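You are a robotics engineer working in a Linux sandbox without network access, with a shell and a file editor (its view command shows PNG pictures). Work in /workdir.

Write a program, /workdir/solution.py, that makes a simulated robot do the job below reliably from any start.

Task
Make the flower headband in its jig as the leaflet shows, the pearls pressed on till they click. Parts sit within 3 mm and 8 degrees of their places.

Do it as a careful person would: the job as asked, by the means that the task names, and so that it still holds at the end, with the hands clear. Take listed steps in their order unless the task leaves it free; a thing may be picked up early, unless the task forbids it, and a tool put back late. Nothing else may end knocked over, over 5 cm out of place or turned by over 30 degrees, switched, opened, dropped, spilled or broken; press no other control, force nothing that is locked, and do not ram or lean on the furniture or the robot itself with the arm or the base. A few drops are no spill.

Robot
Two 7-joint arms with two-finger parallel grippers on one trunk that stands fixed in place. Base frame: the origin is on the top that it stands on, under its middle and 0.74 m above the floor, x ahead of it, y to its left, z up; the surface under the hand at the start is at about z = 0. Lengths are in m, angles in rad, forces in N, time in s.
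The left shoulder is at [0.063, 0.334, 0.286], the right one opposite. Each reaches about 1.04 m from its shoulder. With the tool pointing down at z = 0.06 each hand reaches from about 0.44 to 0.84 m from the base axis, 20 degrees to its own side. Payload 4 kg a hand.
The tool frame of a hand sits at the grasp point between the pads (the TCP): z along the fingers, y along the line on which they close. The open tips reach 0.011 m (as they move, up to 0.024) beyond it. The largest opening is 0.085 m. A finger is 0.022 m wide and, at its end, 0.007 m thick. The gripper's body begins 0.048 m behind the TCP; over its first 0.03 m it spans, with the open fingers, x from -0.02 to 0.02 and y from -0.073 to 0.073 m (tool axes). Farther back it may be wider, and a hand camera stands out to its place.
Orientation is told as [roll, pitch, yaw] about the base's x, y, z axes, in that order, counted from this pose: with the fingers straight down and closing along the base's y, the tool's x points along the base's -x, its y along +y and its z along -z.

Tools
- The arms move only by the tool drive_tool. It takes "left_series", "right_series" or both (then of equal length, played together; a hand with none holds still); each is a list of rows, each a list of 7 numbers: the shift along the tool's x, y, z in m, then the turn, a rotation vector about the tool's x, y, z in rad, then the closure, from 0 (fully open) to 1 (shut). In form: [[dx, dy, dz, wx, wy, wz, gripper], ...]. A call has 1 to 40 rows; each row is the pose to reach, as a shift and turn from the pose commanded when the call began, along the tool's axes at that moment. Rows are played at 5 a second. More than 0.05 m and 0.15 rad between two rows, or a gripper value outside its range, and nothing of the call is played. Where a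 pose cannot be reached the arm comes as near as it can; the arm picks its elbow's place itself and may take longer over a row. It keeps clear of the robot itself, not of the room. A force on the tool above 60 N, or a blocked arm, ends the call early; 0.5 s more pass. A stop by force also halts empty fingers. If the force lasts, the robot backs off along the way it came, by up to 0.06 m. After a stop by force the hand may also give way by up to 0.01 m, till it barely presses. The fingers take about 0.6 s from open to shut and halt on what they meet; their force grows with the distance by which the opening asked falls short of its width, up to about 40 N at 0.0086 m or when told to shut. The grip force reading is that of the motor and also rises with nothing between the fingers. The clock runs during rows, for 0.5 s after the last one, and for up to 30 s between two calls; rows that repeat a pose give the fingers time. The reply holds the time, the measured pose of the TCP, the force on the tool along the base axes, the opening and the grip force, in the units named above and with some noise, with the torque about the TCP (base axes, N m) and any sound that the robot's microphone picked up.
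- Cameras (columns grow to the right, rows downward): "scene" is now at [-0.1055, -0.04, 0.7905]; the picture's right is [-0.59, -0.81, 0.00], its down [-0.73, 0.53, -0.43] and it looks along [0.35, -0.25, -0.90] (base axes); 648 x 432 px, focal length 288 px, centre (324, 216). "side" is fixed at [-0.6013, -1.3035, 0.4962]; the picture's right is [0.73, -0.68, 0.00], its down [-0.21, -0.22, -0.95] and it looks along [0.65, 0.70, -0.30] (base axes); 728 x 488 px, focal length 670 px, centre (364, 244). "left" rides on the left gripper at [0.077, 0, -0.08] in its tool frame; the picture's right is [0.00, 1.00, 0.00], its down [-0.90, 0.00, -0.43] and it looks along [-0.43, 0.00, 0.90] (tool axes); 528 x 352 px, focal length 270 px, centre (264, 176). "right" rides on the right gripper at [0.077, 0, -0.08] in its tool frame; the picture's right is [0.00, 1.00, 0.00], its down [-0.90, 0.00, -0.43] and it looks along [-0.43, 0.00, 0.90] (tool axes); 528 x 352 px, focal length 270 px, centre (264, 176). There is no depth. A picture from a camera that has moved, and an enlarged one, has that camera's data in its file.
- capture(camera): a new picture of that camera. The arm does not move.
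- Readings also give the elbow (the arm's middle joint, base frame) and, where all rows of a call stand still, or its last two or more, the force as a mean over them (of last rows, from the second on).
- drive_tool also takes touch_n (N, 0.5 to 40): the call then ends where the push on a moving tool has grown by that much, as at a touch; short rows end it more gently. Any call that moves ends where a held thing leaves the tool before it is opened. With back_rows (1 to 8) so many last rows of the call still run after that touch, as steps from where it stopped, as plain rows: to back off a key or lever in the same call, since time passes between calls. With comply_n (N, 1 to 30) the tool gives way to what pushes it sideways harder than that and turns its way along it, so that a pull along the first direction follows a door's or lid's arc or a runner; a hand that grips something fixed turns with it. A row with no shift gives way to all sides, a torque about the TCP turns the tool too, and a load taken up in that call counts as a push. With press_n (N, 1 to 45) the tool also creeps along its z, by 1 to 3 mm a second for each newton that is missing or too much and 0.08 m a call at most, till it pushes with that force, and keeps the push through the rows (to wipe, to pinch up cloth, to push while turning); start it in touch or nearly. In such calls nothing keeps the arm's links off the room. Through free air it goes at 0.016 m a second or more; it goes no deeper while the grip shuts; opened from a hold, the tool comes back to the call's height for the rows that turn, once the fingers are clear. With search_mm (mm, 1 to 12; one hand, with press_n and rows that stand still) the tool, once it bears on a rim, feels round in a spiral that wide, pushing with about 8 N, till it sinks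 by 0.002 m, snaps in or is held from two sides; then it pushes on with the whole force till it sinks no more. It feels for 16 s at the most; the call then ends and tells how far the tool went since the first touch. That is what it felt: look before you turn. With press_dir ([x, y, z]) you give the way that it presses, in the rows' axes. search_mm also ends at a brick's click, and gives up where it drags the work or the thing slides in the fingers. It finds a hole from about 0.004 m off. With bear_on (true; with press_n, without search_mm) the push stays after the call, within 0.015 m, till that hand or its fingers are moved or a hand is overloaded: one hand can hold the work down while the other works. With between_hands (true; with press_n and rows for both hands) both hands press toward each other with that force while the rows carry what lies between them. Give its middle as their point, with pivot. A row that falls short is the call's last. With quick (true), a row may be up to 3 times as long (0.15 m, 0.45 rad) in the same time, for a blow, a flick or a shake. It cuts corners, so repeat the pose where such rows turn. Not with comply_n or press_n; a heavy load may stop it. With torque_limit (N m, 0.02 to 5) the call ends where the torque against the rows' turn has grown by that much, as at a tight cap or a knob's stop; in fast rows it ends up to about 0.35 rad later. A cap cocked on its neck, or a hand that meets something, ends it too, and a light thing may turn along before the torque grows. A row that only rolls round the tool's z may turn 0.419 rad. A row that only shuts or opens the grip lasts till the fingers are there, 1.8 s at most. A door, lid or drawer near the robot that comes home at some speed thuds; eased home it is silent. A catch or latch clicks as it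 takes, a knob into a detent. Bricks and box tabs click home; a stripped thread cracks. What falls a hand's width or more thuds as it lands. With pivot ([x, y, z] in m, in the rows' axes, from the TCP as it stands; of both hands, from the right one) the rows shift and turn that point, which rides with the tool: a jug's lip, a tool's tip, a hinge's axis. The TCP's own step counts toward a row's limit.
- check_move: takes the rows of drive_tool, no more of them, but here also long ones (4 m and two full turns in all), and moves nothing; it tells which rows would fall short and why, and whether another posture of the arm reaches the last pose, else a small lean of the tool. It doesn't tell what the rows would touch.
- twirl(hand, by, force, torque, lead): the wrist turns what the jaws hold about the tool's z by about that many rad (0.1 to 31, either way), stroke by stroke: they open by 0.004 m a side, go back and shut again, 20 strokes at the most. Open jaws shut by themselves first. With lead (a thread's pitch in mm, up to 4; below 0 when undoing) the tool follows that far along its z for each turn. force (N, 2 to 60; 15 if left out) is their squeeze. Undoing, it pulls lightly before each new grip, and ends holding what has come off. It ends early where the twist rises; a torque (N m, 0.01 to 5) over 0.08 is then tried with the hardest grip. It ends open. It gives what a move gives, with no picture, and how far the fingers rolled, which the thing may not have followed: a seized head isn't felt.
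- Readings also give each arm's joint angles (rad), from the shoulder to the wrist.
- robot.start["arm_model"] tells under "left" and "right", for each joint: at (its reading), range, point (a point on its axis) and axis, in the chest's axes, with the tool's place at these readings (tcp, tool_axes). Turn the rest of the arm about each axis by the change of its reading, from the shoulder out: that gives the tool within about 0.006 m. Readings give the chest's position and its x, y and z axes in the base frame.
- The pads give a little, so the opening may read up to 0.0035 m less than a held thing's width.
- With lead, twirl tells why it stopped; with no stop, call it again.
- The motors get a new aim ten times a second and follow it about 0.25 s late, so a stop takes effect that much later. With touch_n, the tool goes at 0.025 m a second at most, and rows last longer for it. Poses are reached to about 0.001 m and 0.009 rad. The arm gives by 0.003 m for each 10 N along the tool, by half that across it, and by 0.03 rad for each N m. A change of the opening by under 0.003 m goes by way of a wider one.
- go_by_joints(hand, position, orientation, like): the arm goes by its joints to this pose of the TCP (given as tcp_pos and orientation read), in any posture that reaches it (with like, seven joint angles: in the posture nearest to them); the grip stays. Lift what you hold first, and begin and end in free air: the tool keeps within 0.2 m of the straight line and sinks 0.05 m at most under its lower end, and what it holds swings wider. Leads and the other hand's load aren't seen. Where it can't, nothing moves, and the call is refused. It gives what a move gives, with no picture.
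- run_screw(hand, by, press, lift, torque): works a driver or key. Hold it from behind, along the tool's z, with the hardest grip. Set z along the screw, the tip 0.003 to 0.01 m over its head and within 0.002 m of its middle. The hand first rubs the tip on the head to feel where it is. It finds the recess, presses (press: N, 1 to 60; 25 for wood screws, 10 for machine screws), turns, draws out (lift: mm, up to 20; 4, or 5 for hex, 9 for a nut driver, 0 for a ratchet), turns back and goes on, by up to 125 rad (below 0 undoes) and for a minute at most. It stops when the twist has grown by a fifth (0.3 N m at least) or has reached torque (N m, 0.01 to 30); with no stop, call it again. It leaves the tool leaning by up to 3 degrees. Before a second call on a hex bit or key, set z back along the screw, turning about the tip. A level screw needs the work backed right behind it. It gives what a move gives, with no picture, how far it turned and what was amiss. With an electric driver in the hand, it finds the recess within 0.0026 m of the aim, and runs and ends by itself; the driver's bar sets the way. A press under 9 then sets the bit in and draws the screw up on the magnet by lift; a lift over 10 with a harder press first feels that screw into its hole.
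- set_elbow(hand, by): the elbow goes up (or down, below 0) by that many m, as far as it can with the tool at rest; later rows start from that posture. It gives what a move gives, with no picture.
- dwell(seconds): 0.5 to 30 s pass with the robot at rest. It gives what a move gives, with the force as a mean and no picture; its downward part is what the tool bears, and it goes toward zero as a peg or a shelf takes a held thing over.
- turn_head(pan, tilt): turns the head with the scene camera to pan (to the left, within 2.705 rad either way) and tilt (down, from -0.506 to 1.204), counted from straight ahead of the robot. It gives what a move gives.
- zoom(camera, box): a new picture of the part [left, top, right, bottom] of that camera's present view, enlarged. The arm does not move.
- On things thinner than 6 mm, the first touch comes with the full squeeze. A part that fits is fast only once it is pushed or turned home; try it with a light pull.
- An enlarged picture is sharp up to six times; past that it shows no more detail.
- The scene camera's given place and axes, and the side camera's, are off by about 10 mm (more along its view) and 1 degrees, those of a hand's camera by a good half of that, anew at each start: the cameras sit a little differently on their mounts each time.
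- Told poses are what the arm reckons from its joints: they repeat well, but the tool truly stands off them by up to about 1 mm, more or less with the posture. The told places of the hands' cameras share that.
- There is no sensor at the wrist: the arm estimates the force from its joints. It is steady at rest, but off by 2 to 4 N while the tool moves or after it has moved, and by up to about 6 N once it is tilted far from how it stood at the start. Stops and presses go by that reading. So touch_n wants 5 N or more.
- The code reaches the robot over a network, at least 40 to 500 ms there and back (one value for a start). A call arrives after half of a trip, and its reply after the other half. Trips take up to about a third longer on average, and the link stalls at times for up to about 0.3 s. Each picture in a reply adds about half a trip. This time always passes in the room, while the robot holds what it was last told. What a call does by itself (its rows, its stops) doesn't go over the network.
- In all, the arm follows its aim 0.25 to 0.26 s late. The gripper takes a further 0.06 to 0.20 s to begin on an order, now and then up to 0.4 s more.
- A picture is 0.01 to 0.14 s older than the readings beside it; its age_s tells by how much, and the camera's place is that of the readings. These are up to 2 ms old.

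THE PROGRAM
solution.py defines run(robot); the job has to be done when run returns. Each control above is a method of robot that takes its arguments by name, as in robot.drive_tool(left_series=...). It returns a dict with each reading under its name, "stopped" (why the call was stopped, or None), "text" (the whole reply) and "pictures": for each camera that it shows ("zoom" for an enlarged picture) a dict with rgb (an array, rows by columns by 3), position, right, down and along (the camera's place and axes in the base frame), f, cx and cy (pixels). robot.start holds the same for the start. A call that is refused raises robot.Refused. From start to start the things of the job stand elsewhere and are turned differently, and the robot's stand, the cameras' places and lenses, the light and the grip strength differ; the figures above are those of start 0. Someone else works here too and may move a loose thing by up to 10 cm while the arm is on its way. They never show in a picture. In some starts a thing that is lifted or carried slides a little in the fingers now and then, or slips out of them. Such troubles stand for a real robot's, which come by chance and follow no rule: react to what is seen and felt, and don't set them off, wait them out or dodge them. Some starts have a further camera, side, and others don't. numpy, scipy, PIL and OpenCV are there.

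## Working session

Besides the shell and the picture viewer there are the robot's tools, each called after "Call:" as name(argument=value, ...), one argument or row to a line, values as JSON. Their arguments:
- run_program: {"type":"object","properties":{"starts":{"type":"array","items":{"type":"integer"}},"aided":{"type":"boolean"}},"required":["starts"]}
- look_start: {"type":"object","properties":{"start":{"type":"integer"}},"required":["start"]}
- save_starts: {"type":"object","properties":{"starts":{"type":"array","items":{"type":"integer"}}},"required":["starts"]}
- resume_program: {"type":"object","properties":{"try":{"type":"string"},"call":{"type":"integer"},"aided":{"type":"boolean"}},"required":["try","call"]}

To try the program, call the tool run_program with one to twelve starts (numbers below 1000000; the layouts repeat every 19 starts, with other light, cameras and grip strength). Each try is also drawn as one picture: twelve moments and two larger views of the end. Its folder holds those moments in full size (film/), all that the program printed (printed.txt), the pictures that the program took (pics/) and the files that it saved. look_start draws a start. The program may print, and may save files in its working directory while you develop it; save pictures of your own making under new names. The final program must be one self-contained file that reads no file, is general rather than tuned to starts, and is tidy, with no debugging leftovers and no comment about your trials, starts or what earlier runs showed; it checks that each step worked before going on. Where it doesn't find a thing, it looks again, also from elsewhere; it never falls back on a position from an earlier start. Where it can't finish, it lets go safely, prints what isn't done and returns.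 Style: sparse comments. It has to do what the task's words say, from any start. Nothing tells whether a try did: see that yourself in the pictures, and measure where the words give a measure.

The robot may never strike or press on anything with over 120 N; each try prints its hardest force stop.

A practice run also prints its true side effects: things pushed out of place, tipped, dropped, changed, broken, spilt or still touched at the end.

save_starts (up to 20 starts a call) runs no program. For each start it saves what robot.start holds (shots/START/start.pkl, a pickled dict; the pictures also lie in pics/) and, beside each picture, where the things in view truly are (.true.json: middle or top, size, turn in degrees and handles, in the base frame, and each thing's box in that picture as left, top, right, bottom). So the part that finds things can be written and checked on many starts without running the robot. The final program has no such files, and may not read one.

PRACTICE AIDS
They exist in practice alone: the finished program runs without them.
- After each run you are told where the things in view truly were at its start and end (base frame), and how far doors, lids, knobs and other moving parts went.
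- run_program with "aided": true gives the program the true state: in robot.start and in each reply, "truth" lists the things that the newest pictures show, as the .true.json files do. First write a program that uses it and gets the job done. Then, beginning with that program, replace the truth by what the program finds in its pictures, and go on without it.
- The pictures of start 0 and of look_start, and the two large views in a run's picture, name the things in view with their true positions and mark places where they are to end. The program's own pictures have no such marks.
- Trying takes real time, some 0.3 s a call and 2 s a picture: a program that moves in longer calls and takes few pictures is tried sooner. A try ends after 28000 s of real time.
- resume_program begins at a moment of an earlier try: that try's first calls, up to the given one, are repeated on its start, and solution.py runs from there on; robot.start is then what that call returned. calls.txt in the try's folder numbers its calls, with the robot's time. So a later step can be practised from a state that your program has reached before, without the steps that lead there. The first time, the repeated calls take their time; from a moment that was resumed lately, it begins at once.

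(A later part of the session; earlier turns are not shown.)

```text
#323 relay yellow right tip 90 [-8.   0.  13.3]
#334 yellow (left): it slipped out of the fingers; looking again
#340 found yellow at [-294.59 -140.17   -9.  ] tilt 0 (true 180, off [-0.15  0.74  0.  ])
#341 FACE yellow 180 seen True 
#342 relay yellow right tip 90 [-8.   0.  13.3]
#365 dragged yellow at [-8.   0.  13.3] tilt 90 (true 0, off [ 6.08  7.66 10.3 ]) way [-0.87 -0.5   0.  ]
#380 found yellow at [-14.23  -6.66   3.  ] tilt 0 (true 0, off [-0.13  0.98  0.  ])
#381 FACE yellow 0 seen False 
#466 FAULT pearl right early
#469 pearl (right): it slipped out of the fingers; looking again
#484 found pearl at [175.03 202.3    7.  ] tilt 0 (true 0, off [-0.43  0.44  0.  ])
#491 pearl (right): the fingers met something; looking again
#505 found pearl at [175.05 202.25   7.  ] tilt 0 (true 0, off [-0.4   0.39  0.  ])
#609 straightened pearl middle
#628 SCORE ban 1.1/-0/-0/0; blu 1.4/-0/-0/0; pur 1.7/-0/-0/0; gre 0.9/-0/1/0; yel 1.4/-0/1/0; yel 1.7/-0/1/0; pin 2.1/-0/1/0; whi 2.1/-0/1/0; pea 1.4/-0/0/0; pea 0.7/-0/0/0; pea 0.9/-0/0/0
#628 END todo=0 real=1366s cpu=66s

start 22: the program ran to its end; ended at 755 s after 587 calls; force stops 0; side effects: none; picture: runs/020_start22/film.png
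truly, at the start (base frame, m): headband middle [0.206, 0.189, 0.019], turned -152.0 degrees; leaf ring middle [0.312, -0.352, 0.023], turned -119.0 degrees; large petal ring middle [0.219, -0.378, 0.023], turned -119.0 degrees; small petal ring middle [0.345, -0.293, 0.023], turned -119.0 degrees; medium petal ring middle [0.285, -0.259, 0.023], turned -119.0 degrees; small petal ring middle [0.279, -0.412, 0.023], turned -119.0 degrees; medium petal ring middle [0.404, -0.325, 0.023], turned -119.0 degrees; small petal ring middle [0.252, -0.319, 0.023], turned -119.0 degrees; snap pearl middle [0.41, 0.208, 0.027], turned 91.0 degrees; snap pearl middle [0.411, 0.158, 0.027], turned 91.0 degrees; snap pearl middle [0.412, 0.108, 0.027], turned 91.0 degrees; leaflet middle [0.593, -0.003, 0.133], turned -80.0 degrees; pearl board middle [0.411, 0.158, 0.012], turned -89.0 degrees; petal board middle [0.309, -0.351, 0.013], turned -119.0 degrees; screw finial middle [0.382, 0.415, 0.03], turned 90.0 degrees; barrel bead middle [0.334, 0.415, 0.028], turned -90.0 degrees
truly, at the end (base frame, m): headband middle [0.292, -0.075, 0.031], turned -90.0 degrees; leaf ring middle [0.347, -0.074, 0.029], turned -135.0 degrees; large petal ring middle [0.347, -0.074, 0.035], turned -90.0 degrees; small petal ring middle [0.347, -0.074, 0.041], turned -90.0 degrees; medium petal ring middle [0.325, -0.021, 0.029], turned -89.0 degrees; small petal ring middle [0.325, -0.021, 0.035], turned 149.0 degrees; medium petal ring middle [0.326, -0.128, 0.029], turned -90.0 degrees; small petal ring middle [0.326, -0.128, 0.035], turned -90.0 degrees; snap pearl middle [0.325, -0.021, 0.045], turned 62.0 degrees; snap pearl middle [0.347, -0.074, 0.051], turned 106.0 degrees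; snap pearl middle [0.325, -0.128, 0.045], turned 77.0 degrees
#194 UNWIND right [-0.05 -0.6   1.05  1.64  0.52  1.79  0.42]
#195     -> [-1.22 -0.1   0.64  1.64  0.05  1.57  1.14] 276.6
#196 relay yellow right tip 90 [-8.   0.  13.3]
#220 dragged yellow at [-8.   0.  13.3] tilt 90 (true 180, off [ 6.28 -5.07 10.3 ]) way [-0.5   0.87  0.  ]
#262 found yellow at [-14.75   4.28   3.  ] tilt 0 (true 180, off [-0.47 -0.78  0.  ])
#263 FACE yellow 180 seen True 
#269 relay yellow left tip 90 [-8.   0.  13.3]
#292 dragged yellow at [-8.3   0.22 13.3 ] tilt 90 (true 0, off [ 9.98 10.15 10.3 ]) way [-0.87 -0.5   0.  ]
#312 found yellow at [-19.67 -10.51   3.  ] tilt 0 (true 0, off [-1.4  -0.57  0.  ])
#313 FACE yellow 0 seen False 
#345 UNWIND right [-0.58  0.54  2.15  1.64  2.68 -1.79 -2.79]
#346     -> [-0.61  0.56  2.16  1.64  2.67 -1.8  -2.76] 459.1
#350 UNWIND right [-0.61  0.56  2.16  1.64  2.67 -1.8  -2.76]
#351     -> [-0.62  0.58  2.17  1.64  2.65 -1.81 -2.74] 462.0
#355 UNWIND right [-0.62  0.58  2.17  1.64  2.65 -1.81 -2.74]
#356     -> [-0.64  0.6   2.18  1.64  2.64 -1.83 -2.71] 464.8
#359 relay pink left tip 90 [-8.   -0.   21.85]
#382 dragged pink at [-8.3   0.22 21.85] tilt 90 (true 116, off [ 2.98 11.15  0.85]) way [-0.87 -0.5   0.  ]
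#399 found pink at [-15.59  -9.84   3.  ] tilt 0 (true 180, off [-1.31  0.09  0.  ])
#400 FACE pink 180 seen True 
#401 relay pink left tip 90 [-8.   -0.   21.85]
#423 dragged pink at [-8.3   0.22 21.85] tilt 90 (true 64, off [8.98 1.15 0.85]) way [-0.97 -0.26  0.  ]
#440 found pink at [-23.13  -2.75   3.  ] tilt 0 (true 0, off [-0.85  0.18  0.  ])
#441 FACE pink 0 seen False 
#587 SCORE ban 0.7/-0/0/0; blu 1.4/-0/0/0; pur 0.7/-0/1/0; gre 1.3/-0/0/0; yel 1.4/-0/0/0; yel 0.7/-0/-1/0; pin 1.3/-0/0/0; whi 1.3/-0/0/0; pea 0.6/-0/0/0; pea 0.7/-0/0/0; pea 1.3/-0/0/0
#587 END todo=0 real=1270s cpu=46s

start 23: the program ran to its end; ended at 1018 s after 809 calls; force stops 0; side effects: none; picture: runs/020_start23/film.png
truly, at the start (base frame, m): headband middle [0.196, 0.304, 0.019], turned -1.0 degrees; leaf ring middle [0.312, -0.243, 0.023], turned -107.0 degrees; large petal ring middle [0.226, -0.287, 0.023], turned -107.0 degrees; small petal ring middle [0.332, -0.178, 0.023], turned -107.0 degrees; medium petal ring middle [0.266, -0.157, 0.023], turned -107.0 degrees; small petal ring middle [0.292, -0.308, 0.023], turned -107.0 degrees; medium petal ring middle [0.396, -0.198, 0.023], turned -107.0 degrees; small petal ring middle [0.246, -0.222, 0.023], turned -107.0 degrees; snap pearl middle [0.373, 0.237, 0.027], turned 104.0 degrees; snap pearl middle [0.385, 0.189, 0.027], turned 104.0 degrees; snap pearl middle [0.398, 0.141, 0.027], turned 104.0 degrees; leaflet middle [0.584, 0.058, 0.133], turned -93.0 degrees; pearl board middle [0.385, 0.189, 0.012], turned -76.0 degrees; petal board middle [0.309, -0.242, 0.013], turned -107.0 degrees; screw finial middle [0.382, 0.515, 0.03], turned 90.0 degrees; barrel bead middle [0.334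, 0.515, 0.028], turned -90.0 degrees
truly, at the end (base frame, m): headband middle [0.292, 0.025, 0.031], turned -90.0 degrees; leaf ring middle [0.347, 0.025, 0.029], turned -91.0 degrees; large petal ring middle [0.347, 0.025, 0.035], turned -91.0 degrees; small petal ring middle [0.347, 0.025, 0.041], turned -89.0 degrees; medium petal ring middle [0.326, 0.078, 0.029], turned -90.0 degrees; small petal ring middle [0.326, 0.079, 0.035], turned -91.0 degrees; medium petal ring middle [0.326, -0.028, 0.029], turned -91.0 degrees; small petal ring middle [0.326, -0.028, 0.035], turned -91.0 degrees; snap pearl middle [0.347, 0.025, 0.051], turned 74.0 degrees; snap pearl middle [0.326, 0.078, 0.045], turned 74.0 degrees; snap pearl middle [0.325, -0.029, 0.045], turned 75.0 degrees
#112 relay purple right tip 90 [-8. -0. 19.]
#134 dragged purple at [-8.19  0.22 19.  ] tilt 90 (true 119, off [11.7   0.78  1.  ]) way [-0.87  0.5   0.  ]
#143 found purple at [-20.94  -0.83   3.  ] tilt 0 (true 180, off [-0.05  0.7   0.  ])
#144 FACE purple 180 seen True 
#149 relay purple left tip 90 [-8. -0. 19.]
#175 dragged purple at [-8. -0. 19.] tilt 90 (true 61, off [7.89 8.56 1.  ]) way [-0.26 -0.97 -0.  ]
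#197 straightened band jig
#205 found purple at [-18.1  -13.12   3.  ] tilt 0 (true 0, off [-0.19  0.42  0.  ])
#206 FACE purple 0 seen False 
#260 relay yellow right tip 90 [-8.   0.  13.3]
#275 yellow (right): no way to its place; looking again
#290 relay yellow right tip 90 [-8.   0.  13.3]
#304 yellow (right): no way to its place; looking again
#319 relay yellow right tip 90 [-8.   0.  13.3]
#333 yellow (right): no way to its place; looking again
#421 relay white left tip 90 [-8.    0.   14.75]
#444 dragged white at [-8.    0.   14.75] tilt 90 (true 128, off [ 2.89 11.56  0.75]) way [-0.71 -0.71  0.  ]
#466 found white at [-10.33  -8.96   3.  ] tilt 0 (true 180, off [-0.42  0.6   0.  ])
#467 FACE white 180 seen True 
#468 relay white left tip 90 [-8.    0.   14.75]
#491 dragged white at [-8.    0.   14.75] tilt 90 (true 4, off [-4.11  1.56  9.75]) way [-0.71 -0.71  0.  ]
#513 found white at [-4.87 -1.41  3.  ] tilt 0 (true 0, off [0.03 0.15 0.  ])
#514 FACE white 0 seen False 
#575 FAULT pearl left late
#578 pearl (left): it slipped out of the fingers; looking again
#607 found pearl at [58.35 81.04  7.4 ] tilt 100 (true 99, off [ 0.11  0.71 -0.6 ])
#614 dragged pearl at [58.35 81.04  7.4 ] tilt 100 (true 101, off [ 1.11 -1.29 -0.6 ]) way [0. 1. 0.]
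#642 found pearl at [56.78 84.61  7.18] tilt 95 (true 96, off [ 0.53  1.27 -0.82])
#643 relay pearl left tip 0 [-7.43 -0.94  6.9 ]
#690 found pearl at [-8.19 -1.81  7.18] tilt 98 (true 96, off [-0.29 -0.25 -0.82])
#691 relay pearl left tip 67 [-7.61  0.42  7.94]
#742 found pearl at [-11.41  -4.17   7.  ] tilt 0 (true 0, off [-0.51  0.38  0.  ])
#809 SCORE ban 0.6/-0/-0/0; blu 0.7/-0/-1/0; pur 1.4/-0/-0/0; gre 0.7/-0/-1/0; yel 0.7/-0/-1/0; yel 0.8/-0/-1/0; pin 0.7/-0/-1/0; whi 0.7/-0/1/0; pea 1.2/-0/0/0; pea 1.4/-0/0/0; pea 0.7/-0/0/0
#809 END todo=0 real=1632s cpu=75s

start 24: the program ran to its end; ended at 1134 s after 963 calls; force stops 0; side effects: none; picture: runs/020_start24/film.png
truly, at the start (base frame, m): headband middle [0.235, 0.299, 0.019], turned -4.0 degrees; leaf ring middle [0.159, -0.142, 0.023], turned -87.0 degrees; large petal ring middle [0.093, -0.213, 0.023], turned -87.0 degrees; small petal ring middle [0.156, -0.074, 0.023], turned -87.0 degrees; medium petal ring middle [0.087, -0.077, 0.023], turned -87.0 degrees; small petal ring middle [0.162, -0.21, 0.023], turned -87.0 degrees; medium petal ring middle [0.223, -0.071, 0.023], turned -87.0 degrees; small petal ring middle [0.09, -0.145, 0.023], turned -87.0 degrees; snap pearl middle [0.36, 0.332, 0.027], turned 90.0 degrees; snap pearl middle [0.36, 0.282, 0.027], turned 90.0 degrees; snap pearl middle [0.36, 0.232, 0.027], turned 90.0 degrees; leaflet middle [0.54, 0.073, 0.133], turned -87.0 degrees; leaflet middle [0.563, 0.83, 0.133], turned -90.0 degrees; pearl board middle [0.36, 0.282, 0.012], turned -90.0 degrees; bead board middle [0.26, 0.615, 0.013], turned -90.0 degrees; petal board middle [0.156, -0.142, 0.013], turned -87.0 degrees
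truly, at the end (base frame, m): headband middle [0.241, 0.075, 0.031], turned -90.0 degrees; leaf ring middle [0.296, 0.075, 0.029], turned -90.0 degrees; large petal ring middle [0.296, 0.075, 0.035], turned -149.0 degrees; small petal ring middle [0.296, 0.075, 0.041], turned -45.0 degrees; medium petal ring middle [0.274, 0.129, 0.029], turned -19.0 degrees; small petal ring middle [0.275, 0.021, 0.035], turned -90.0 degrees; medium petal ring middle [0.275, 0.021, 0.029], turned -18.0 degrees; small petal ring middle [0.274, 0.129, 0.035], turned -30.0 degrees; snap pearl middle [0.296, 0.075, 0.051], turned -11.0 degrees; snap pearl middle [0.274, 0.128, 0.045], turned 60.0 degrees; snap pearl middle [0.274, 0.021, 0.045], turned 139.0 degrees; round bead middle [0.188, 0.565, 0.028], turned -90.0 degrees
  ]
#208 found blue at [ -6.86 -12.95   3.  ] tilt 0 (true 0, off [-2.37  1.57  0.  ])
#209 FACE blue 0 seen False 
#340 relay pink left tip 90 [-8.    0.   21.85]
#364 dragged pink at [-8.    0.   21.85] tilt 90 (true 118, off [-1.44 12.53  0.85]) way [-0.49 -0.87 -0.  ]
#380 found pink at [ -9.75 -15.55   3.  ] tilt 0 (true 180, off [-2.28  0.99  0.  ])
#381 FACE pink 180 seen True 
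#382 relay pink left tip 90 [-8.    0.   21.85]
#406 dragged pink at [-8.    0.   21.85] tilt 90 (true 63, off [-0.44 11.53  0.85]) way [-0.25 -0.97  0.  ]
#422 found pink at [-13.01 -13.77   3.  ] tilt 0 (true 0, off [-2.53  1.79  0.  ])
#423 FACE pink 0 seen False 
#449 relay white left tip 90 [-8.    0.   14.75]
#473 dragged white at [-8.    0.   14.75] tilt 90 (true 180, off [ 5.56  4.53 11.75]) way [-0.49 -0.87 -0.  ]
#491 found white at [-15.61  -2.65   3.  ] tilt 0 (true 180, off [-2.06  1.93  0.  ])
#492 FACE white 180 seen True 
#493 relay white left tip 90 [-8.    0.   14.75]
#517 dragged white at [-8.    0.   14.75] tilt 90 (true 0, off [-4.44 -1.47 11.75]) way [-0.49 -0.87 -0.  ]
#539 found white at [-5.71  2.87  3.  ] tilt 0 (true 0, off [-2.13  1.39  0.  ])
#540 FACE white 0 seen False 
#575 FAULT pearl right late
#578 pearl (right): it slipped out of the fingers; looking again
#606 found pearl at [10.18  8.13  5.81] tilt 180 (true 180, off [-2.21  1.54 -1.19])
#607 relay pearl left tip 67 [-7.5   0.88  6.57]
#656 found pearl at [-8.64 -2.62  7.12] tilt 93 (true 96, off [-1.09  1.92 -0.88])
#657 relay pearl left tip 67 [-7.77  0.43  7.99]
#697 straightened purple left
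#723 found pearl at [-9.86 -5.76  7.  ] tilt 0 (true 0, off [-1.33  1.78  0.  ])
#785 FAULT pearl middle late
#788 pearl (middle): it slipped out of the fingers; looking again
#820 found pearl at [ 31.88 -38.59   7.18] tilt 134 (true 133, off [-0.8   1.69  0.18])
#827 dragged pearl at [ 31.88 -38.59   7.18] tilt 134 (true 119, off [ 0.2   0.69 -0.82]) way [-0.71  0.7  -0.  ]
#860 found pearl at [ 27.   -36.69   6.7 ] tilt 99 (true 96, off [-0.67  1.62 -1.3 ])
#866 dragged pearl at [ 27.   -36.69   6.7 ] tilt 99 (true 42, off [ 6.33 -5.38 -2.3 ]) way [-0.71  0.7  -0.  ]
#887 straightened blue right
#915 found pearl at [ 13.29 -29.12   7.  ] tilt 0 (true 0, off [-1.33  1.28  0.  ])
#963 SCORE ban 1.5/-0/0/0; blu 2.2/-0/0/0; pur 0.7/-0/-1/0; gre 1.1/-0/0/0; yel 2.2/-0/0/0; yel 0.7/-0/0/0; pin 1.1/-0/1/0; whi 1.1/-0/0/0; pea 1.7/-0/0/0; pea 1.7/-0/0/0; pea 1.1/-0/0/0
#963 END todo=0 real=1868s cpu=93s

start 25: the program ran to its end; ended at 1443 s after 1190 calls; force stops 0; side effects: none; picture: runs/020_start25/film.png
truly, at the start (base frame, m): headband middle [0.031, -0.169, 0.019], turned -139.0 degrees; leaf ring middle [0.388, -0.39, 0.023], turned -40.0 degrees; large petal ring middle [0.396, -0.486, 0.023], turned -40.0 degrees; small petal ring middle [0.336, -0.346, 0.023], turned -40.0 degrees; medium petal ring middle [0.292, -0.399, 0.023], turned -40.0 degrees; small petal ring middle [0.44, -0.433, 0.023], turned -40.0 degrees; medium petal ring middle [0.379, -0.295, 0.023], turned -40.0 degrees; small petal ring middle [0.344, -0.443, 0.023], turned -40.0 degrees; snap pearl middle [0.053, 0.149, 0.027], turned 148.0 degrees; snap pearl middle [0.096, 0.123, 0.027], turned 148.0 degrees; snap pearl middle [0.138, 0.096, 0.027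], turned 148.0 degrees; leaflet middle [0.393, 0.151, 0.133], turned -54.0 degrees; petal board middle [0.386, -0.392, 0.013], turned -40.0 degrees
truly, at the end (base frame, m): headband middle [0.26, -0.129, 0.031], turned -45.0 degrees; leaf ring middle [0.299, -0.091, 0.029], turned 0.0 degrees; large petal ring middle [0.298, -0.091, 0.035], turned 136.0 degrees; small petal ring middle [0.298, -0.091, 0.041], turned -135.0 degrees; medium petal ring middle [0.246, -0.068, 0.029], turned -117.0 degrees; small petal ring middle [0.246, -0.068, 0.035], turned -164.0 degrees; medium petal ring middle [0.321, -0.144, 0.029], turned -45.0 degrees; small petal ring middle [0.321, -0.144, 0.035], turned 15.0 degrees; snap pearl middle [0.053, 0.402, 0.008], turned 121.0 degrees; snap pearl middle [0.321, -0.144, 0.045], turned 102.0 degrees; snap pearl middle [0.246, -0.068, 0.045], turned 133.0 degrees; round bead middle [-0.125, 0.179, 0.028], turned -45.0 degrees; screw finial middle [-0.161, 0.214, 0.03], turned 135.0 degrees; spacer bead middle [-0.091, 0.213, 0.024], turned -45.0 degrees; pearl board middle [0.096, 0.123, 0.012], turned -32.0 degrees; barrel bead middle [-0.127, 0.248, 0.028], turned -45.0 degrees
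[-1.01  0.32  0.  ])
#176 FACE purple 180 seen True 
#180 relay purple left tip 90 [-8.  0. 19.]
#202 dragged purple at [-7.18 -0.03 19.  ] tilt 90 (true 60, off [9.97 6.3  1.  ]) way [-0.71  0.71 -0.  ]
#211 found purple at [-18.83   2.76   3.  ] tilt 0 (true 0, off [0.75 1.04 0.  ])
#212 FACE purple 0 seen False 
#290 relay yellow right tip 90 [-8.   0.  13.3]
#316 dragged yellow at [-8.   0.  13.3] tilt 90 (true 180, off [-3.63 10.74 10.3 ]) way [-0.5  -0.87  0.  ]
#331 found yellow at [-13.09  -9.42   3.  ] tilt 0 (true 180, off [-0.58  0.48  0.  ])
#332 FACE yellow 180 seen True 
#333 relay yellow left tip 90 [-8.   0.  13.3]
#355 dragged yellow at [-7.18 -0.03 13.3 ] tilt 90 (true 0, off [-1.03  3.3  10.3 ]) way [-0.71  0.71 -0.  ]
#370 found yellow at [-7.9  -2.38  3.  ] tilt 0 (true 0, off [0.12 1.13 0.  ])
#371 FACE yellow 0 seen False 
#399 relay pink right tip 90 [-8.    0.   21.85]
#422 dragged pink at [-8.    0.   21.85] tilt 90 (true 116, off [-9.63  7.74  0.85]) way [-0.5  -0.87  0.  ]
#438 found pink at [ -7.05 -16.63   3.  ] tilt 0 (true 180, off [-0.21 -0.36  0.  ])
#439 FACE pink 180 seen True 
#440 relay pink right tip 90 [-8.    0.   21.85]
#462 dragged pink at [-8.    0.   21.85] tilt 90 (true 64, off [-5.63  7.74  0.85]) way [-0.5  -0.87  0.  ]
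#479 found pink at [-11.82 -13.86   3.  ] tilt 0 (true 0, off [-0.54  0.23  0.  ])
#480 FACE pink 0 seen False 
#512 relay white right tip 90 [-8.    0.   14.75]
#538 dragged white at [-8.    0.   14.75] tilt 90 (true 178, off [-8.63  7.74 10.75]) way [-0.5  -0.87  0.  ]
#555 found white at [-6.63 -9.98  3.  ] tilt 0 (true 180, off [-0.61  0.65  0.  ])
#556 FACE white 180 seen True 
#557 relay white left tip 90 [-8.    0.   14.75]
#579 dragged white at [-7.18 -0.03 14.75] tilt 90 (true 51, off [9.97 3.3  1.75]) way [-0.71  0.71 -0.  ]
#597 found white at [-13.85   3.08   3.  ] tilt 0 (true 0, off [0.06 0.79 0.  ])
#598 FACE white 0 seen False 
#636 FAULT pearl right early
#639 pearl (right): it slipped out of the fingers; looking again
#681 FAULT pearl left early
#684 pearl (left): it slipped out of the fingers; looking again
#699 found pearl at [ 77.61 154.01  -5.  ] tilt 0 (true 0, off [-0.8   0.23  0.  ])
#1186 Stopped: no pearl part was found. Not done: pearl (middle)
#1190 SCORE ban 1.4/-0/0/0; blu 1.2/-0/0/0; pur 1.6/-0/0/0; gre 1.6/-0/0/0; yel 1.2/-0/0/0; yel 1.6/-0/1/0; pin 0.9/-0/1/0; whi 0.9/-0/0/0; pea 1.2/-0/0/0; pea 1.6/-0/0/0; pea 56.1/-6/0/0
#1190 END todo=1 real=2286s cpu=131s

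start 27: the program ran to its end; ended at 1212 s after 939 calls; force stops 0; side effects: none; picture: runs/020_start27/film.png
truly, at the start (base frame, m): headband middle [0.19, -0.104, 0.019], turned 43.0 degrees; leaf ring middle [0.238, -0.635, 0.023], turned -115.0 degrees; large petal ring middle [0.147, -0.668, 0.023], turned -115.0 degrees; small petal ring middle [0.267, -0.574, 0.023], turned -115.0 degrees; medium petal ring middle [0.204, -0.545, 0.023], turned -115.0 degrees; small petal ring middle [0.21, -0.697, 0.023], turned -115.0 degrees; medium petal ring middle [0.328, -0.602, 0.023], turned -115.0 degrees; small petal ring middle [0.176, -0.606, 0.023], turned -115.0 degrees; snap pearl middle [0.432, -0.095, 0.027], turned 96.0 degrees; snap pearl middle [0.437, -0.144, 0.027], turned 96.0 degrees; snap pearl middle [0.442, -0.194, 0.027], turned 96.0 degrees; pearl board middle [0.437, -0.144, 0.012], turned -84.0 degrees; screw finial middle [0.382, 0.115, 0.03], turned 90.0 degrees; barrel bead middle [0.334, 0.115, 0.028], turned -90.0 degrees; spacer bead middle [0.286, 0.115, 0.024], turned -90.0 degrees; round bead middle [0.382, 0.165, 0.028], turned -90.0 degrees
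truly, at the end (base frame, m): headband middle [0.292, -0.374, 0.031], turned -90.0 degrees; leaf ring middle [0.347, -0.374, 0.029], turned 180.0 degrees; large petal ring middle [0.147, -0.668, 0.023], turned -115.0 degrees; small petal ring middle [0.267, -0.574, 0.023], turned -115.0 degrees; medium petal ring middle [0.325, -0.321, 0.029], turned -17.0 degrees; small petal ring middle [0.262, -0.376, 0.015], turned -95.0 degrees; medium petal ring middle [0.326, -0.428, 0.029], turned -90.0 degrees; small petal ring middle [0.176, -0.606, 0.023], turned -115.0 degrees; snap pearl middle [0.432, -0.095, 0.027], turned 96.0 degrees; snap pearl middle [0.437, -0.144, 0.027], turned 96.0 degrees; snap pearl middle [0.442, -0.194, 0.027], turned 96.0 degrees
y yellow right tip 0 [-8.  0.  3.]
#520 found yellow at [-7.25  0.52  3.  ] tilt 0
#521 FACE yellow None seen True 
#522 relay yellow right tip 0 [-8.  0.  3.]
#561 found yellow at [-7.96 -0.78  3.  ] tilt 0 (true 180, off [ 1.47 -0.84  0.  ])
#562 FACE yellow 180 seen True 
#563 relay yellow right tip 0 [-8.  0.  3.]
#598 found yellow at [-7.25 -0.18  3.  ] tilt 0
#599 FACE yellow None seen True 
#600 relay yellow right tip 0 [-8.  0.  3.]
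#608 yellow (right): the fingers did not get it; looking again
#623 found yellow at [22.23  5.25  3.  ] tilt 0 (true 180, off [ 1.67 -0.83  0.  ])
#624 FACE yellow 180 seen True 
#625 relay yellow right tip 90 [-8.  -0.  13.3]
#634 yellow (right): the fingers did not get it; looking again
#648 found yellow at [27.24 13.53  3.  ] tilt 0 (true 180, off [1.68 0.45 0.  ])
#654 dragged yellow at [27.24 13.53  3.  ] tilt 0 (true 180, off [16.68  9.45  0.  ]) way [-0.87 -0.5  -0.  ]
#668 found yellow at [10.91  3.21  3.  ] tilt 0
#669 FACE yellow None seen True 
#670 relay yellow right tip 0 [-8.  0.  3.]
#705 found yellow at [-7.1 -0.5  3. ] tilt 0 (true 180, off [ 1.33 -0.56  0.  ])
#711 dragged yellow at [-7.1 -0.5  3. ] tilt 0 (true 180, off [-10.67 -12.56   0.  ]) way [0.71 0.71 0.  ]
#725 found yellow at [ 4.77 11.91  3.  ] tilt 0
#726 FACE yellow None seen True 
#727 relay yellow right tip 0 [-8.  0.  3.]
#766 found yellow at [-6.96  0.16  3.  ] tilt 0 (true 180, off [1.47 0.1  0.  ])
#767 FACE yellow 180 seen True 
#768 relay yellow right tip 0 [-8.  0.  3.]
#804 found yellow at [-7.06  0.01  3.  ] tilt 0
#805 FACE yellow None seen True 
#806 relay yellow right tip 0 [-8.  0.  3.]
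#842 found yellow at [-7.36 -1.2   3.  ] tilt 0 (true 180, off [ 1.07 -0.26  0.  ])
#843 FACE yellow 180 seen True 
#844 relay yellow right tip 0 [-8.  0.  3.]
#874 found yellow at [-7.66 -1.06  3.  ] tilt 0 (true 180, off [ 1.77 -0.12  0.  ])
#875 FACE yellow 180 seen True 
#876 relay yellow right tip 0 [-8.  0.  3.]
#907 found yellow at [-7.92 -1.26  3.  ] tilt 0
#908 FACE yellow None seen True 
#909 relay yellow right tip 0 [-8.  0.  3.]
#936 Stopped: the yellow part would not go on. Not done: yellow (right), yellow (left), pink (middle), white (middle), pearl (right), pearl (left), pearl (middle)
#939 SCORE ban 1.8/0/0/0; blu 1.0/0/0/0; pur 2.0/0/1/0; gre 1.8/0/0/0; yel 83.4/-20/-5/180; yel 84.6/-20/-5/180; pin 355.5/-12/-25/0; whi 86.4/-26/-5/180; pea 261.4/-18/0/0; pea 171.9/-18/0/0; pea 203.9/-24/0/0
#939 END todo=7 real=1806s cpu=99s

start 29: the program ran to its end; ended at 1628 s after 1369 calls; force stops 0; side effects: none; picture: runs/020_start29/film.png
truly, at the start (base frame, m): headband middle [0.173, 0.173, 0.019], turned -176.0 degrees; leaf ring middle [0.315, -0.465, 0.023], turned -122.0 degrees; large petal ring middle [0.221, -0.486, 0.023], turned -122.0 degrees; small petal ring middle [0.351, -0.407, 0.023], turned -122.0 degrees; medium petal ring middle [0.292, -0.371, 0.023], turned -122.0 degrees; small petal ring middle [0.279, -0.523, 0.023], turned -122.0 degrees; medium petal ring middle [0.408, -0.442, 0.023], turned -122.0 degrees; small petal ring middle [0.256, -0.429, 0.023], turned -122.0 degrees; snap pearl middle [0.394, 0.011, 0.027], turned 101.0 degrees; snap pearl middle [0.403, -0.038, 0.027], turned 101.0 degrees; snap pearl middle [0.413, -0.087, 0.027], turned 101.0 degrees; leaflet middle [0.599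, -0.232, 0.133], turned -96.0 degrees; petal board middle [0.313, -0.463, 0.013], turned -122.0 degrees; pearl board middle [0.403, -0.038, 0.012], turned -79.0 degrees
truly, at the end (base frame, m): headband middle [0.292, -0.175, 0.031], turned -90.0 degrees; leaf ring middle [0.347, -0.175, 0.029], turned -45.0 degrees; large petal ring middle [0.347, -0.174, 0.035], turned -30.0 degrees; small petal ring middle [0.347, -0.175, 0.041], turned -91.0 degrees; medium petal ring middle [0.326, -0.121, 0.029], turned -90.0 degrees; small petal ring middle [0.325, -0.228, 0.035], turned 30.0 degrees; medium petal ring middle [0.325, -0.228, 0.029], turned -89.0 degrees; small petal ring middle [0.326, -0.121, 0.035], turned 90.0 degrees; snap pearl middle [0.325, -0.228, 0.045], turned 85.0 degrees; snap pearl middle [0.347, -0.175, 0.051], turned -117.0 degrees; snap pearl middle [0.326, -0.121, 0.045], turned 104.0 degrees
713 UNWIND right [-0.53  0.49  2.12  1.64  2.72 -1.76 -2.13]
#714     -> [-0.56  0.51  2.13  1.64  2.7  -1.77 -2.1 ] 759.3
#715 relay white left tip 90 [-8.    0.   14.75]
#738 dragged white at [-8.62  0.38 14.75] tilt 90 (true 175, off [-0.72 -3.94 10.75]) way [-1.    0.01 -0.  ]
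#756 found white at [-7.88  5.11  3.  ] tilt 0 (true 180, off [-1.02  0.8   0.  ])
#757 FACE white 180 seen True 
#758 relay white left tip 90 [-8.    0.   14.75]
#782 dragged white at [-8.62  0.38 14.75] tilt 90 (true 0, off [  1.28 -17.94  11.75]) way [ 0.01  1.   -0.  ]
#800 found white at [-10.31  19.74   3.  ] tilt 0 (true 0, off [-0.56  1.41  0.  ])
#801 FACE white 0 seen False 
#862 pearl (left): it slipped out of the fingers; looking again
#875 pearl (left): the fingers met something; looking again
#887 pearl (left): the fingers met something; looking again
#899 pearl (left): the fingers met something; looking again
#939 found pearl at [126.21  81.12   7.45] tilt 97 (true 96, off [-0.5   0.82 -0.55])
#940 relay pearl left tip 0 [-7.09  0.61  6.87]
#985 found pearl at [-5.77  4.76  6.89] tilt 135 (true 133, off [-0.9   1.46 -0.11])
#986 relay pearl left tip 35 [-6.92  0.09  6.81]
#1040 found pearl at [-8.29  0.55  7.57] tilt 96 (true 96, off [-0.39  1.23 -0.43])
#1041 relay pearl left tip 67 [-7.47 -0.11  7.96]
#1087 found pearl at [-11.97   0.77   7.  ] tilt 0 (true 0, off [-1.06  0.42  0.  ])
#1097 FAULT pearl middle late
#1100 pearl (middle): it slipped out of the fingers; looking again
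#1154 found pearl at [109.29  16.19  -5.28] tilt 137 (true 133, off [-0.93  0.76 -0.28])
#1160 dragged pearl at [109.29  16.19  -5.28] tilt 137 (true 178, off [-4.93 -3.24 -0.28]) way [0.87 0.49 0.  ]
#1190 found pearl at [113.77  21.72  -5.43] tilt 180 (true 180, off [-0.49  1.33 -0.43])
#1196 dragged pearl at [113.77  21.72  -5.43] tilt 180 (true 180, off [-15.49  10.33  -0.43]) way [ 0.86 -0.51  0.  ]
#1229 found pearl at [128.72  12.69  -5.63] tilt 180 (true 180, off [-0.47  0.41 -0.63])
#1230 relay pearl left tip 67 [-6.99 -0.01  6.57]
#1276 found pearl at [-10.49  -0.61   7.9 ] tilt 100 (true 100, off [-0.58  1.05 -0.1 ])
#1277 relay pearl left tip 67 [-7.41 -0.01  7.93]
#1323 found pearl at [-15.8   -0.15   7.  ] tilt 0 (true 0, off [-0.89  0.48  0.  ])
#1366 SCORE ban 0.8/-0/-0/0; blu 1.0/-0/1/0; pur 1.3/-0/-0/0; gre 1.3/-0/-0/0; yel 1.0/-0/-0/0; yel 1.3/-0/-0/0; pin 0.3/-0/-0/0; whi 1.3/-0/-1/0; pea 1.0/-0/0/0; pea 1.3/-0/0/0; pea 1.3/-0/0/0
#1366 END todo=0 real=2466s cpu=122s

start 30: the program ran to its end; ended at 1588 s after 1474 calls; force stops 0; side effects: none; picture: runs/020_start30/film.png
truly, at the start (base frame, m): headband middle [0.249, 0.43, 0.019], turned -56.0 degrees; leaf ring middle [0.196, -0.134, 0.023], turned -72.0 degrees; large petal ring middle [0.152, -0.22, 0.023], turned -72.0 degrees; small petal ring middle [0.175, -0.069, 0.023], turned -72.0 degrees; medium petal ring middle [0.11, -0.091, 0.023], turned -72.0 degrees; small petal ring middle [0.218, -0.198, 0.023], turned -72.0 degrees; medium petal ring middle [0.239, -0.048, 0.023], turned -72.0 degrees; small petal ring middle [0.131, -0.155, 0.023], turned -72.0 degrees; snap pearl middle [0.395, 0.447, 0.027], turned 98.0 degrees; snap pearl middle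 [0.402, 0.397, 0.027], turned 98.0 degrees; snap pearl middle [0.409, 0.348, 0.027], turned 98.0 degrees; screw finial middle [0.382, 0.615, 0.03], turned 90.0 degrees; barrel bead middle [0.334, 0.615, 0.028], turned -90.0 degrees; round bead middle [0.382, 0.665, 0.028], turned -90.0 degrees; leaflet middle [0.556, 0.076, 0.133], turned -87.0 degrees; spacer bead middle [0.334, 0.665, 0.024], turned -90.0 degrees
truly, at the end (base frame, m): headband middle [0.292, 0.125, 0.031], turned -90.0 degrees; leaf ring middle [0.347, 0.125, 0.029], turned 179.0 degrees; large petal ring middle [0.347, 0.125, 0.035], turned 27.0 degrees; small petal ring middle [0.347, 0.125, 0.041], turned -45.0 degrees; medium petal ring middle [0.326, 0.179, 0.029], turned 54.0 degrees; small petal ring middle [0.325, 0.072, 0.035], turned -31.0 degrees; medium petal ring middle [0.325, 0.072, 0.029], turned -18.0 degrees; small petal ring middle [0.326, 0.179, 0.035], turned -30.0 degrees; snap pearl middle [0.347, 0.125, 0.051], turned -170.0 degrees; snap pearl middle [0.325, 0.072, 0.045], turned -157.0 degrees; snap pearl middle [0.326, 0.179, 0.045], turned 67.0 degrees
gers; looking again
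#449 found green at [-35.19   6.76   3.  ] tilt 0 (true 0, off [-0.18  0.6   0.  ])
#450 FACE green 0 seen False 
#533 relay pink right tip 90 [-8.    0.   21.85]
#556 dragged pink at [-8.14 -0.37 21.85] tilt 90 (true 115, off [ 4.88  8.48 -0.15]) way [ 0.26 -0.97  0.  ]
#572 found pink at [-19.22 -18.58   3.  ] tilt 0 (true 180, off [-1.2   0.26  0.  ])
#573 FACE pink 180 seen True 
#577 relay pink left tip 90 [-8.    0.   21.85]
#601 dragged pink at [-8.    0.   21.85] tilt 90 (true 64, off [11.01  5.85  0.85]) way [-0.5  -0.87  0.  ]
#617 found pink at [-23.86 -12.34   3.  ] tilt 0 (true 0, off [0.15 1.5  0.  ])
#618 FACE pink 0 seen False 
#682 FAULT pearl right late
#685 pearl (right): it slipped out of the fingers; looking again
#710 straightened band jig
#736 found pearl at [ 61.63 -28.48  23.66] tilt 0 (true 28, off [-0.34  0.4  -0.34])
#743 dragged pearl at [ 61.63 -28.48  23.66] tilt 0 (true 56, off [10.66 -1.6   1.66]) way [-0.97  0.26 -0.  ]
#764 straightened blue right
#794 found pearl at [ 42.24 -10.6    5.7 ] tilt 180 (true 180, off [ 0.26  0.27 -1.3 ])
#800 dragged pearl at [ 42.24 -10.6    5.7 ] tilt 180 (true 180, off [ 9.26  3.27 -1.3 ]) way [-0.97 -0.26  0.  ]
#840 found pearl at [ 31.9  -13.16   5.57] tilt 180
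#846 dragged pearl at [ 31.9  -13.16   5.57] tilt 180 (true 179, off [15.91 -2.29 -1.43]) way [-0.97  0.26 -0.  ]
#874 found pearl at [13.98 -9.01  5.84] tilt 180 (true 180, off [-0.    0.85 -1.16])
#875 relay pearl left tip 67 [-7.49  0.88  6.57]
#920 straightened band jig
#954 found pearl at [-9.2  -1.62  7.02] tilt 102 (true 100, off [-0.18  1.23 -0.98])
#955 relay pearl left tip 67 [-7.68  0.54  7.9 ]
#1002 found pearl at [-12.93  -8.13   7.  ] tilt 0 (true 0, off [0.08 0.72 0.  ])
#1038 FAULT pearl left late
#1041 pearl (left): it slipped out of the fingers; looking again
#1121 pearl (middle): it no longer lies where it did; looking again
#1225 found pearl at [-55.49 243.08  -5.55] tilt 135 (true 133, off [-0.58 -1.09 -0.55])
#1228 relay pearl right tip 0 [-8.64  0.45  6.23]
#1316 found pearl at [-8.31 -1.06  7.12] tilt 96 (true 96, off [-0.3  -0.21 -0.88])
#1320 relay pearl right tip 67 [-7.92  0.53  7.96]
#1402 found pearl at [-9.66 -5.23  7.  ] tilt 0 (true 0, off [-0.64 -0.38  0.  ])
#1474 SCORE ban 0.9/0/-0/0; blu 0.6/0/-0/0; pur 0.7/0/-0/0; gre 0.9/0/-1/0; yel 0.6/0/-1/0; yel 0.7/0/-0/0; pin 0.9/0/-3/0; whi 0.9/0/-0/0; pea 0.6/0/0/0; pea 0.7/0/0/0; pea 0.9/0/0/0
#1474 END todo=0 real=2564s cpu=132s

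start 33: the program ran to its end; ended at 1030 s after 793 calls; force stops 0; side effects: none; picture: runs/020_start33/film.png
truly, at the start (base frame, m): headband middle [0.181, -0.009, 0.019], turned 119.0 degrees; leaf ring middle [0.255, -0.511, 0.023], turned -95.0 degrees; large petal ring middle [0.181, -0.573, 0.023], turned -95.0 degrees; small petal ring middle [0.261, -0.444, 0.023], turned -95.0 degrees; medium petal ring middle [0.192, -0.438, 0.023], turned -95.0 degrees; small petal ring middle [0.25, -0.579, 0.023], turned -95.0 degrees; medium petal ring middle [0.328, -0.449, 0.023], turned -95.0 degrees; small petal ring middle [0.187, -0.506, 0.023], turned -95.0 degrees; snap pearl middle [0.443, -0.03, 0.027], turned 82.0 degrees; snap pearl middle [0.436, -0.079, 0.027], turned 82.0 degrees; snap pearl middle [0.429, -0.129, 0.027], turned 82.0 degrees; pearl board middle [0.436, -0.079, 0.012], turned -98.0 degrees; leaflet middle [0.588, -0.303, 0.133], turned -90.0 degrees; screw finial middle [0.382, 0.215, 0.03], turned 90.0 degrees; petal board middle [0.252, -0.511, 0.013], turned -95.0 degrees; barrel bead middle [0.334, 0.215, 0.028], turned -90.0 degrees
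truly, at the end (base frame, m): headband middle [0.292, -0.276, 0.031], turned -90.0 degrees; leaf ring middle [0.348, -0.275, 0.029], turned -45.0 degrees; large petal ring middle [0.347, -0.276, 0.035], turned -30.0 degrees; small petal ring middle [0.347, -0.276, 0.041], turned -45.0 degrees; medium petal ring middle [0.326, -0.222, 0.029], turned 126.0 degrees; small petal ring middle [0.326, -0.222, 0.035], turned -30.0 degrees; medium petal ring middle [0.326, -0.329, 0.029], turned -90.0 degrees; small petal ring middle [0.326, -0.329, 0.035], turned -30.0 degrees; snap pearl middle [0.326, -0.329, 0.045], turned -71.0 degrees; snap pearl middle [0.347, -0.276, 0.051], turned 56.0 degrees; snap pearl middle [0.326, -0.222, 0.045], turned 67.0 degrees
#54 UNWIND left [ 0.01 -0.66  1.01  1.64  0.57  1.83 -2.06]
#55     -> [-1.33 -0.09  0.53  1.63  0.04  1.58 -1.26] 78.8
#58 UNWIND right [-2.89  0.8  -2.17  1.6   0.69  1.97  0.13]
#59     -> [-1.02 -0.12  0.79  1.64  0.09  1.59  1.09] 94.0
#64 band (jig): made-up; looking again
#68 band (jig): made-up; looking again
#74 relay band left tip 0 [-71.11 236.65 -12.  ]
#155 relay purple right tip 90 [-8. -0. 19.]
#181 dragged purple at [-8. -0. 19.] tilt 90 (true 117, off [ 6.16 -8.27  0.  ]) way [-0.  1. -0.]
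#190 found purple at [-18.83  13.27   3.  ] tilt 0 (true 180, off [-0.67  0.    0.  ])
#191 FACE purple 180 seen True 
#192 relay purple left tip 90 [-8. -0. 19.]
#216 dragged purple at [-8.64 -0.08 19.  ] tilt 90 (true 63, off [ 9.52 -4.36  0.  ]) way [-0.5   0.87 -0.  ]
#225 found purple at [-18.88   8.4    3.  ] tilt 0 (true 0, off [-0.72  0.13  0.  ])
#226 FACE purple 0 seen False 
#255 relay green right tip 90 [-8.    0.   26.65]
#282 dragged green at [-8.   -0.   26.65] tilt 90 (true 110, off [ -7.84 -10.27   0.65]) way [-0.  1. -0.]
#295 found green at [-5.66 21.35  3.  ] tilt 0 (true 180, off [-0.5  -0.92  0.  ])
#296 FACE green 180 seen True 
#301 relay green right tip 90 [-8.    0.   26.65]
#329 dragged green at [-8.   -0.   26.65] tilt 90 (true 69, off [-11.84   9.73   0.65]) way [ 0.26 -0.97  0.  ]
#341 found green at [ -4.18 -23.18   3.  ] tilt 0 (true 0, off [-1.03 -0.45  0.  ])
#342 FACE green 0 seen False 
#480 FAULT pearl right late
#483 pearl (right): it slipped out of the fingers; looking again
#523 found pearl at [-92.31 -34.37  -4.61] tilt 98 (true 96, off [-1.16 -0.63 -0.61])
#526 relay pearl left tip 0 [-9.07 -0.22  6.85]
#571 found pearl at [-9.22 -0.58  6.41] tilt 99 (true 96, off [-1.06  0.15 -1.59])
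#572 relay pearl left tip 67 [-7.79 -0.54  7.94]
#617 found pearl at [-10.32   3.95   7.  ] tilt 0 (true 0, off [-0.16 -0.33  0.  ])
#653 FAULT pearl left late
#656 pearl (left): it slipped out of the fingers; looking again
#685 found pearl at [ 68.22 146.24  -5.  ] tilt 0 (true 0, off [-0.59 -0.04  0.  ])
#694 pearl (left): the fingers did not get it; looking again
#750 found pearl at [ 92.3  231.33  -5.  ] tilt 0 (true 0, off [-0.5   0.04  0.  ])
#793 SCORE ban 0.7/-0/0/0; blu 0.5/-0/0/0; pur 0.5/-0/0/0; gre 0.9/-0/0/0; yel 0.5/-0/0/0; yel 0.5/-0/0/0; pin 0.7/-0/0/0; whi 0.7/-0/0/0; pea 0.5/-0/0/0; pea 0.5/-0/0/0; pea 0.7/-0/0/0
#793 END todo=0 real=1673s cpu=96s

start 35: the program ran to its end; ended at 967 s after 740 calls; force stops 0; side effects: none; picture: runs/020_start35/film.png
truly, at the start (base frame, m): headband middle [0.134, -0.161, 0.019], turned -55.0 degrees; leaf ring middle [0.327, -0.658, 0.023], turned -90.0 degrees; large petal ring middle [0.258, -0.726, 0.023], turned -90.0 degrees; small petal ring middle [0.326, -0.59, 0.023], turned -90.0 degrees; medium petal ring middle [0.257, -0.59, 0.023], turned -90.0 degrees; small petal ring middle [0.327, -0.726, 0.023], turned -90.0 degrees; medium petal ring middle [0.393, -0.589, 0.023], turned -90.0 degrees; small petal ring middle [0.258, -0.658, 0.023], turned -90.0 degrees; snap pearl middle [0.462, -0.112, 0.027], turned 66.0 degrees; snap pearl middle [0.441, -0.158, 0.027], turned 66.0 degrees; snap pearl middle [0.42, -0.203, 0.027], turned 66.0 degrees; pearl board middle [0.441, -0.158, 0.012], turned -114.0 degrees; petal board middle [0.324, -0.658, 0.013], turned -90.0 degrees; screw finial middle [0.382, 0.115, 0.03], turned 90.0 degrees; round bead middle [0.382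, 0.165, 0.028], turned -90.0 degrees; barrel bead middle [0.334, 0.115, 0.028], turned -90.0 degrees
truly, at the end (base frame, m): headband middle [0.292, -0.375, 0.031], turned -90.0 degrees; leaf ring middle [0.347, -0.375, 0.029], turned -90.0 degrees; large petal ring middle [0.347, -0.375, 0.035], turned -30.0 degrees; small petal ring middle [0.347, -0.375, 0.041], turned -135.0 degrees; medium petal ring middle [0.325, -0.322, 0.029], turned -19.0 degrees; small petal ring middle [0.325, -0.322, 0.035], turned -30.0 degrees; medium petal ring middle [0.325, -0.428, 0.029], turned -90.0 degrees; small petal ring middle [0.326, -0.429, 0.035], turned 31.0 degrees; snap pearl middle [0.325, -0.321, 0.045], turned 36.0 degrees; snap pearl middle [0.326, -0.428, 0.045], turned 20.0 degrees; snap pearl middle [0.347, -0.375, 0.051], turned 26.0 degrees; hair stick middle [0.26, 0.608, 0.025], turned 0.0 degrees; stick rest middle [0.285, 0.625, 0.011], turned -90.0 degrees
5  1.58  1.13] 96.0
#68 band (jig): made-up; looking again
#72 band (jig): made-up; looking again
#78 relay band left tip 0 [-153.43  241.91  -12.  ]
#172 UNWIND right [-2.6  -0.05 -0.62  1.61 -0.03  1.58 -1.14]
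#173     -> [-1.89 -0.06  0.03  1.62  0.    1.58 -1.2 ] 227.3
#200 relay green right tip 90 [-8.    0.   26.65]
#227 dragged green at [-8.    0.   26.65] tilt 90 (true 154, off [ 2.31 21.47 12.65]) way [-0.5  -0.86  0.  ]
#239 found green at [ -7.85 -18.34   3.  ] tilt 0 (true 180, off [ 0.49 -0.87  0.  ])
#240 FACE green 180 seen True 
#244 relay green right tip 90 [-8.    0.   26.65]
#267 dragged green at [-8.    0.   26.65] tilt 90 (true 70, off [3.31 8.47 0.65]) way [-0.71 -0.71  0.  ]
#279 found green at [-11.98 -17.4    3.  ] tilt 0 (true 0, off [0.37 0.06 0.  ])
#280 FACE green 0 seen False 
#315 relay yellow right tip 90 [-8.   0.  13.3]
#342 dragged yellow at [-8.   0.  13.3] tilt 90 (true 128, off [ -3.69 -10.53   0.3 ]) way [ 0.  1. -0.]
#359 found yellow at [-5.34 16.18  3.  ] tilt 0 (true 180, off [-0.06 -0.34  0.  ])
#360 FACE yellow 180 seen True 
#361 relay yellow right tip 90 [-8.   0.  13.3]
#386 dragged yellow at [-8.   0.  13.3] tilt 90 (true 54, off [ 2.31 -7.53  0.3 ]) way [ 0.  1. -0.]
#404 found yellow at [-10.93   6.9    3.  ] tilt 0 (true 0, off [ 0.36 -0.63  0.  ])
#405 FACE yellow 0 seen False 
#482 relay white right tip 90 [-8.    0.   14.75]
#508 dragged white at [-8.    0.   14.75] tilt 90 (true 122, off [-6.69 -8.53  0.75]) way [ 0.26  0.97 -0.  ]
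#525 found white at [-4.4  15.94  3.  ] tilt 0 (true 180, off [ 0.87 -0.58  0.  ])
#526 FACE white 180 seen True 
#527 relay white left tip 90 [-8.    0.   14.75]
#551 dragged white at [-8.01  0.13 14.75] tilt 90 (true 56, off [ 3.3  -6.39  0.75]) way [-0.5   0.87 -0.  ]
#568 found white at [-11.86   6.84   3.  ] tilt 0 (true 0, off [ 0.43 -0.69  0.  ])
#569 FACE white 0 seen False 
#661 FAULT pearl middle early
#664 pearl (middle): it slipped out of the fingers; looking again
#679 found pearl at [137.47 135.03  -5.  ] tilt 0 (true 0, off [ 0.49 -0.19  0.  ])
#685 dragged pearl at [137.47 135.03  -5.  ] tilt 0 (true 0, off [12.49 12.81  0.  ]) way [-0.71 -0.71  0.  ]
#699 found pearl at [124.91 121.54  -5.  ] tilt 0 (true 0, off [-0.04 -0.7   0.  ])
#740 SCORE ban 0.6/-0/-0/0; blu 1.2/-0/-0/0; pur 0.6/-0/-1/0; gre 0.5/-0/-0/0; yel 0.2/-0/1/0; yel 0.6/-0/-0/0; pin 0.5/-0/-0/0; whi 0.5/-0/-0/0; pea 0.9/-0/0/0; pea 1.1/-0/0/0; pea 0.5/-0/0/0
#740 END todo=0 real=1556s cpu=73s
```

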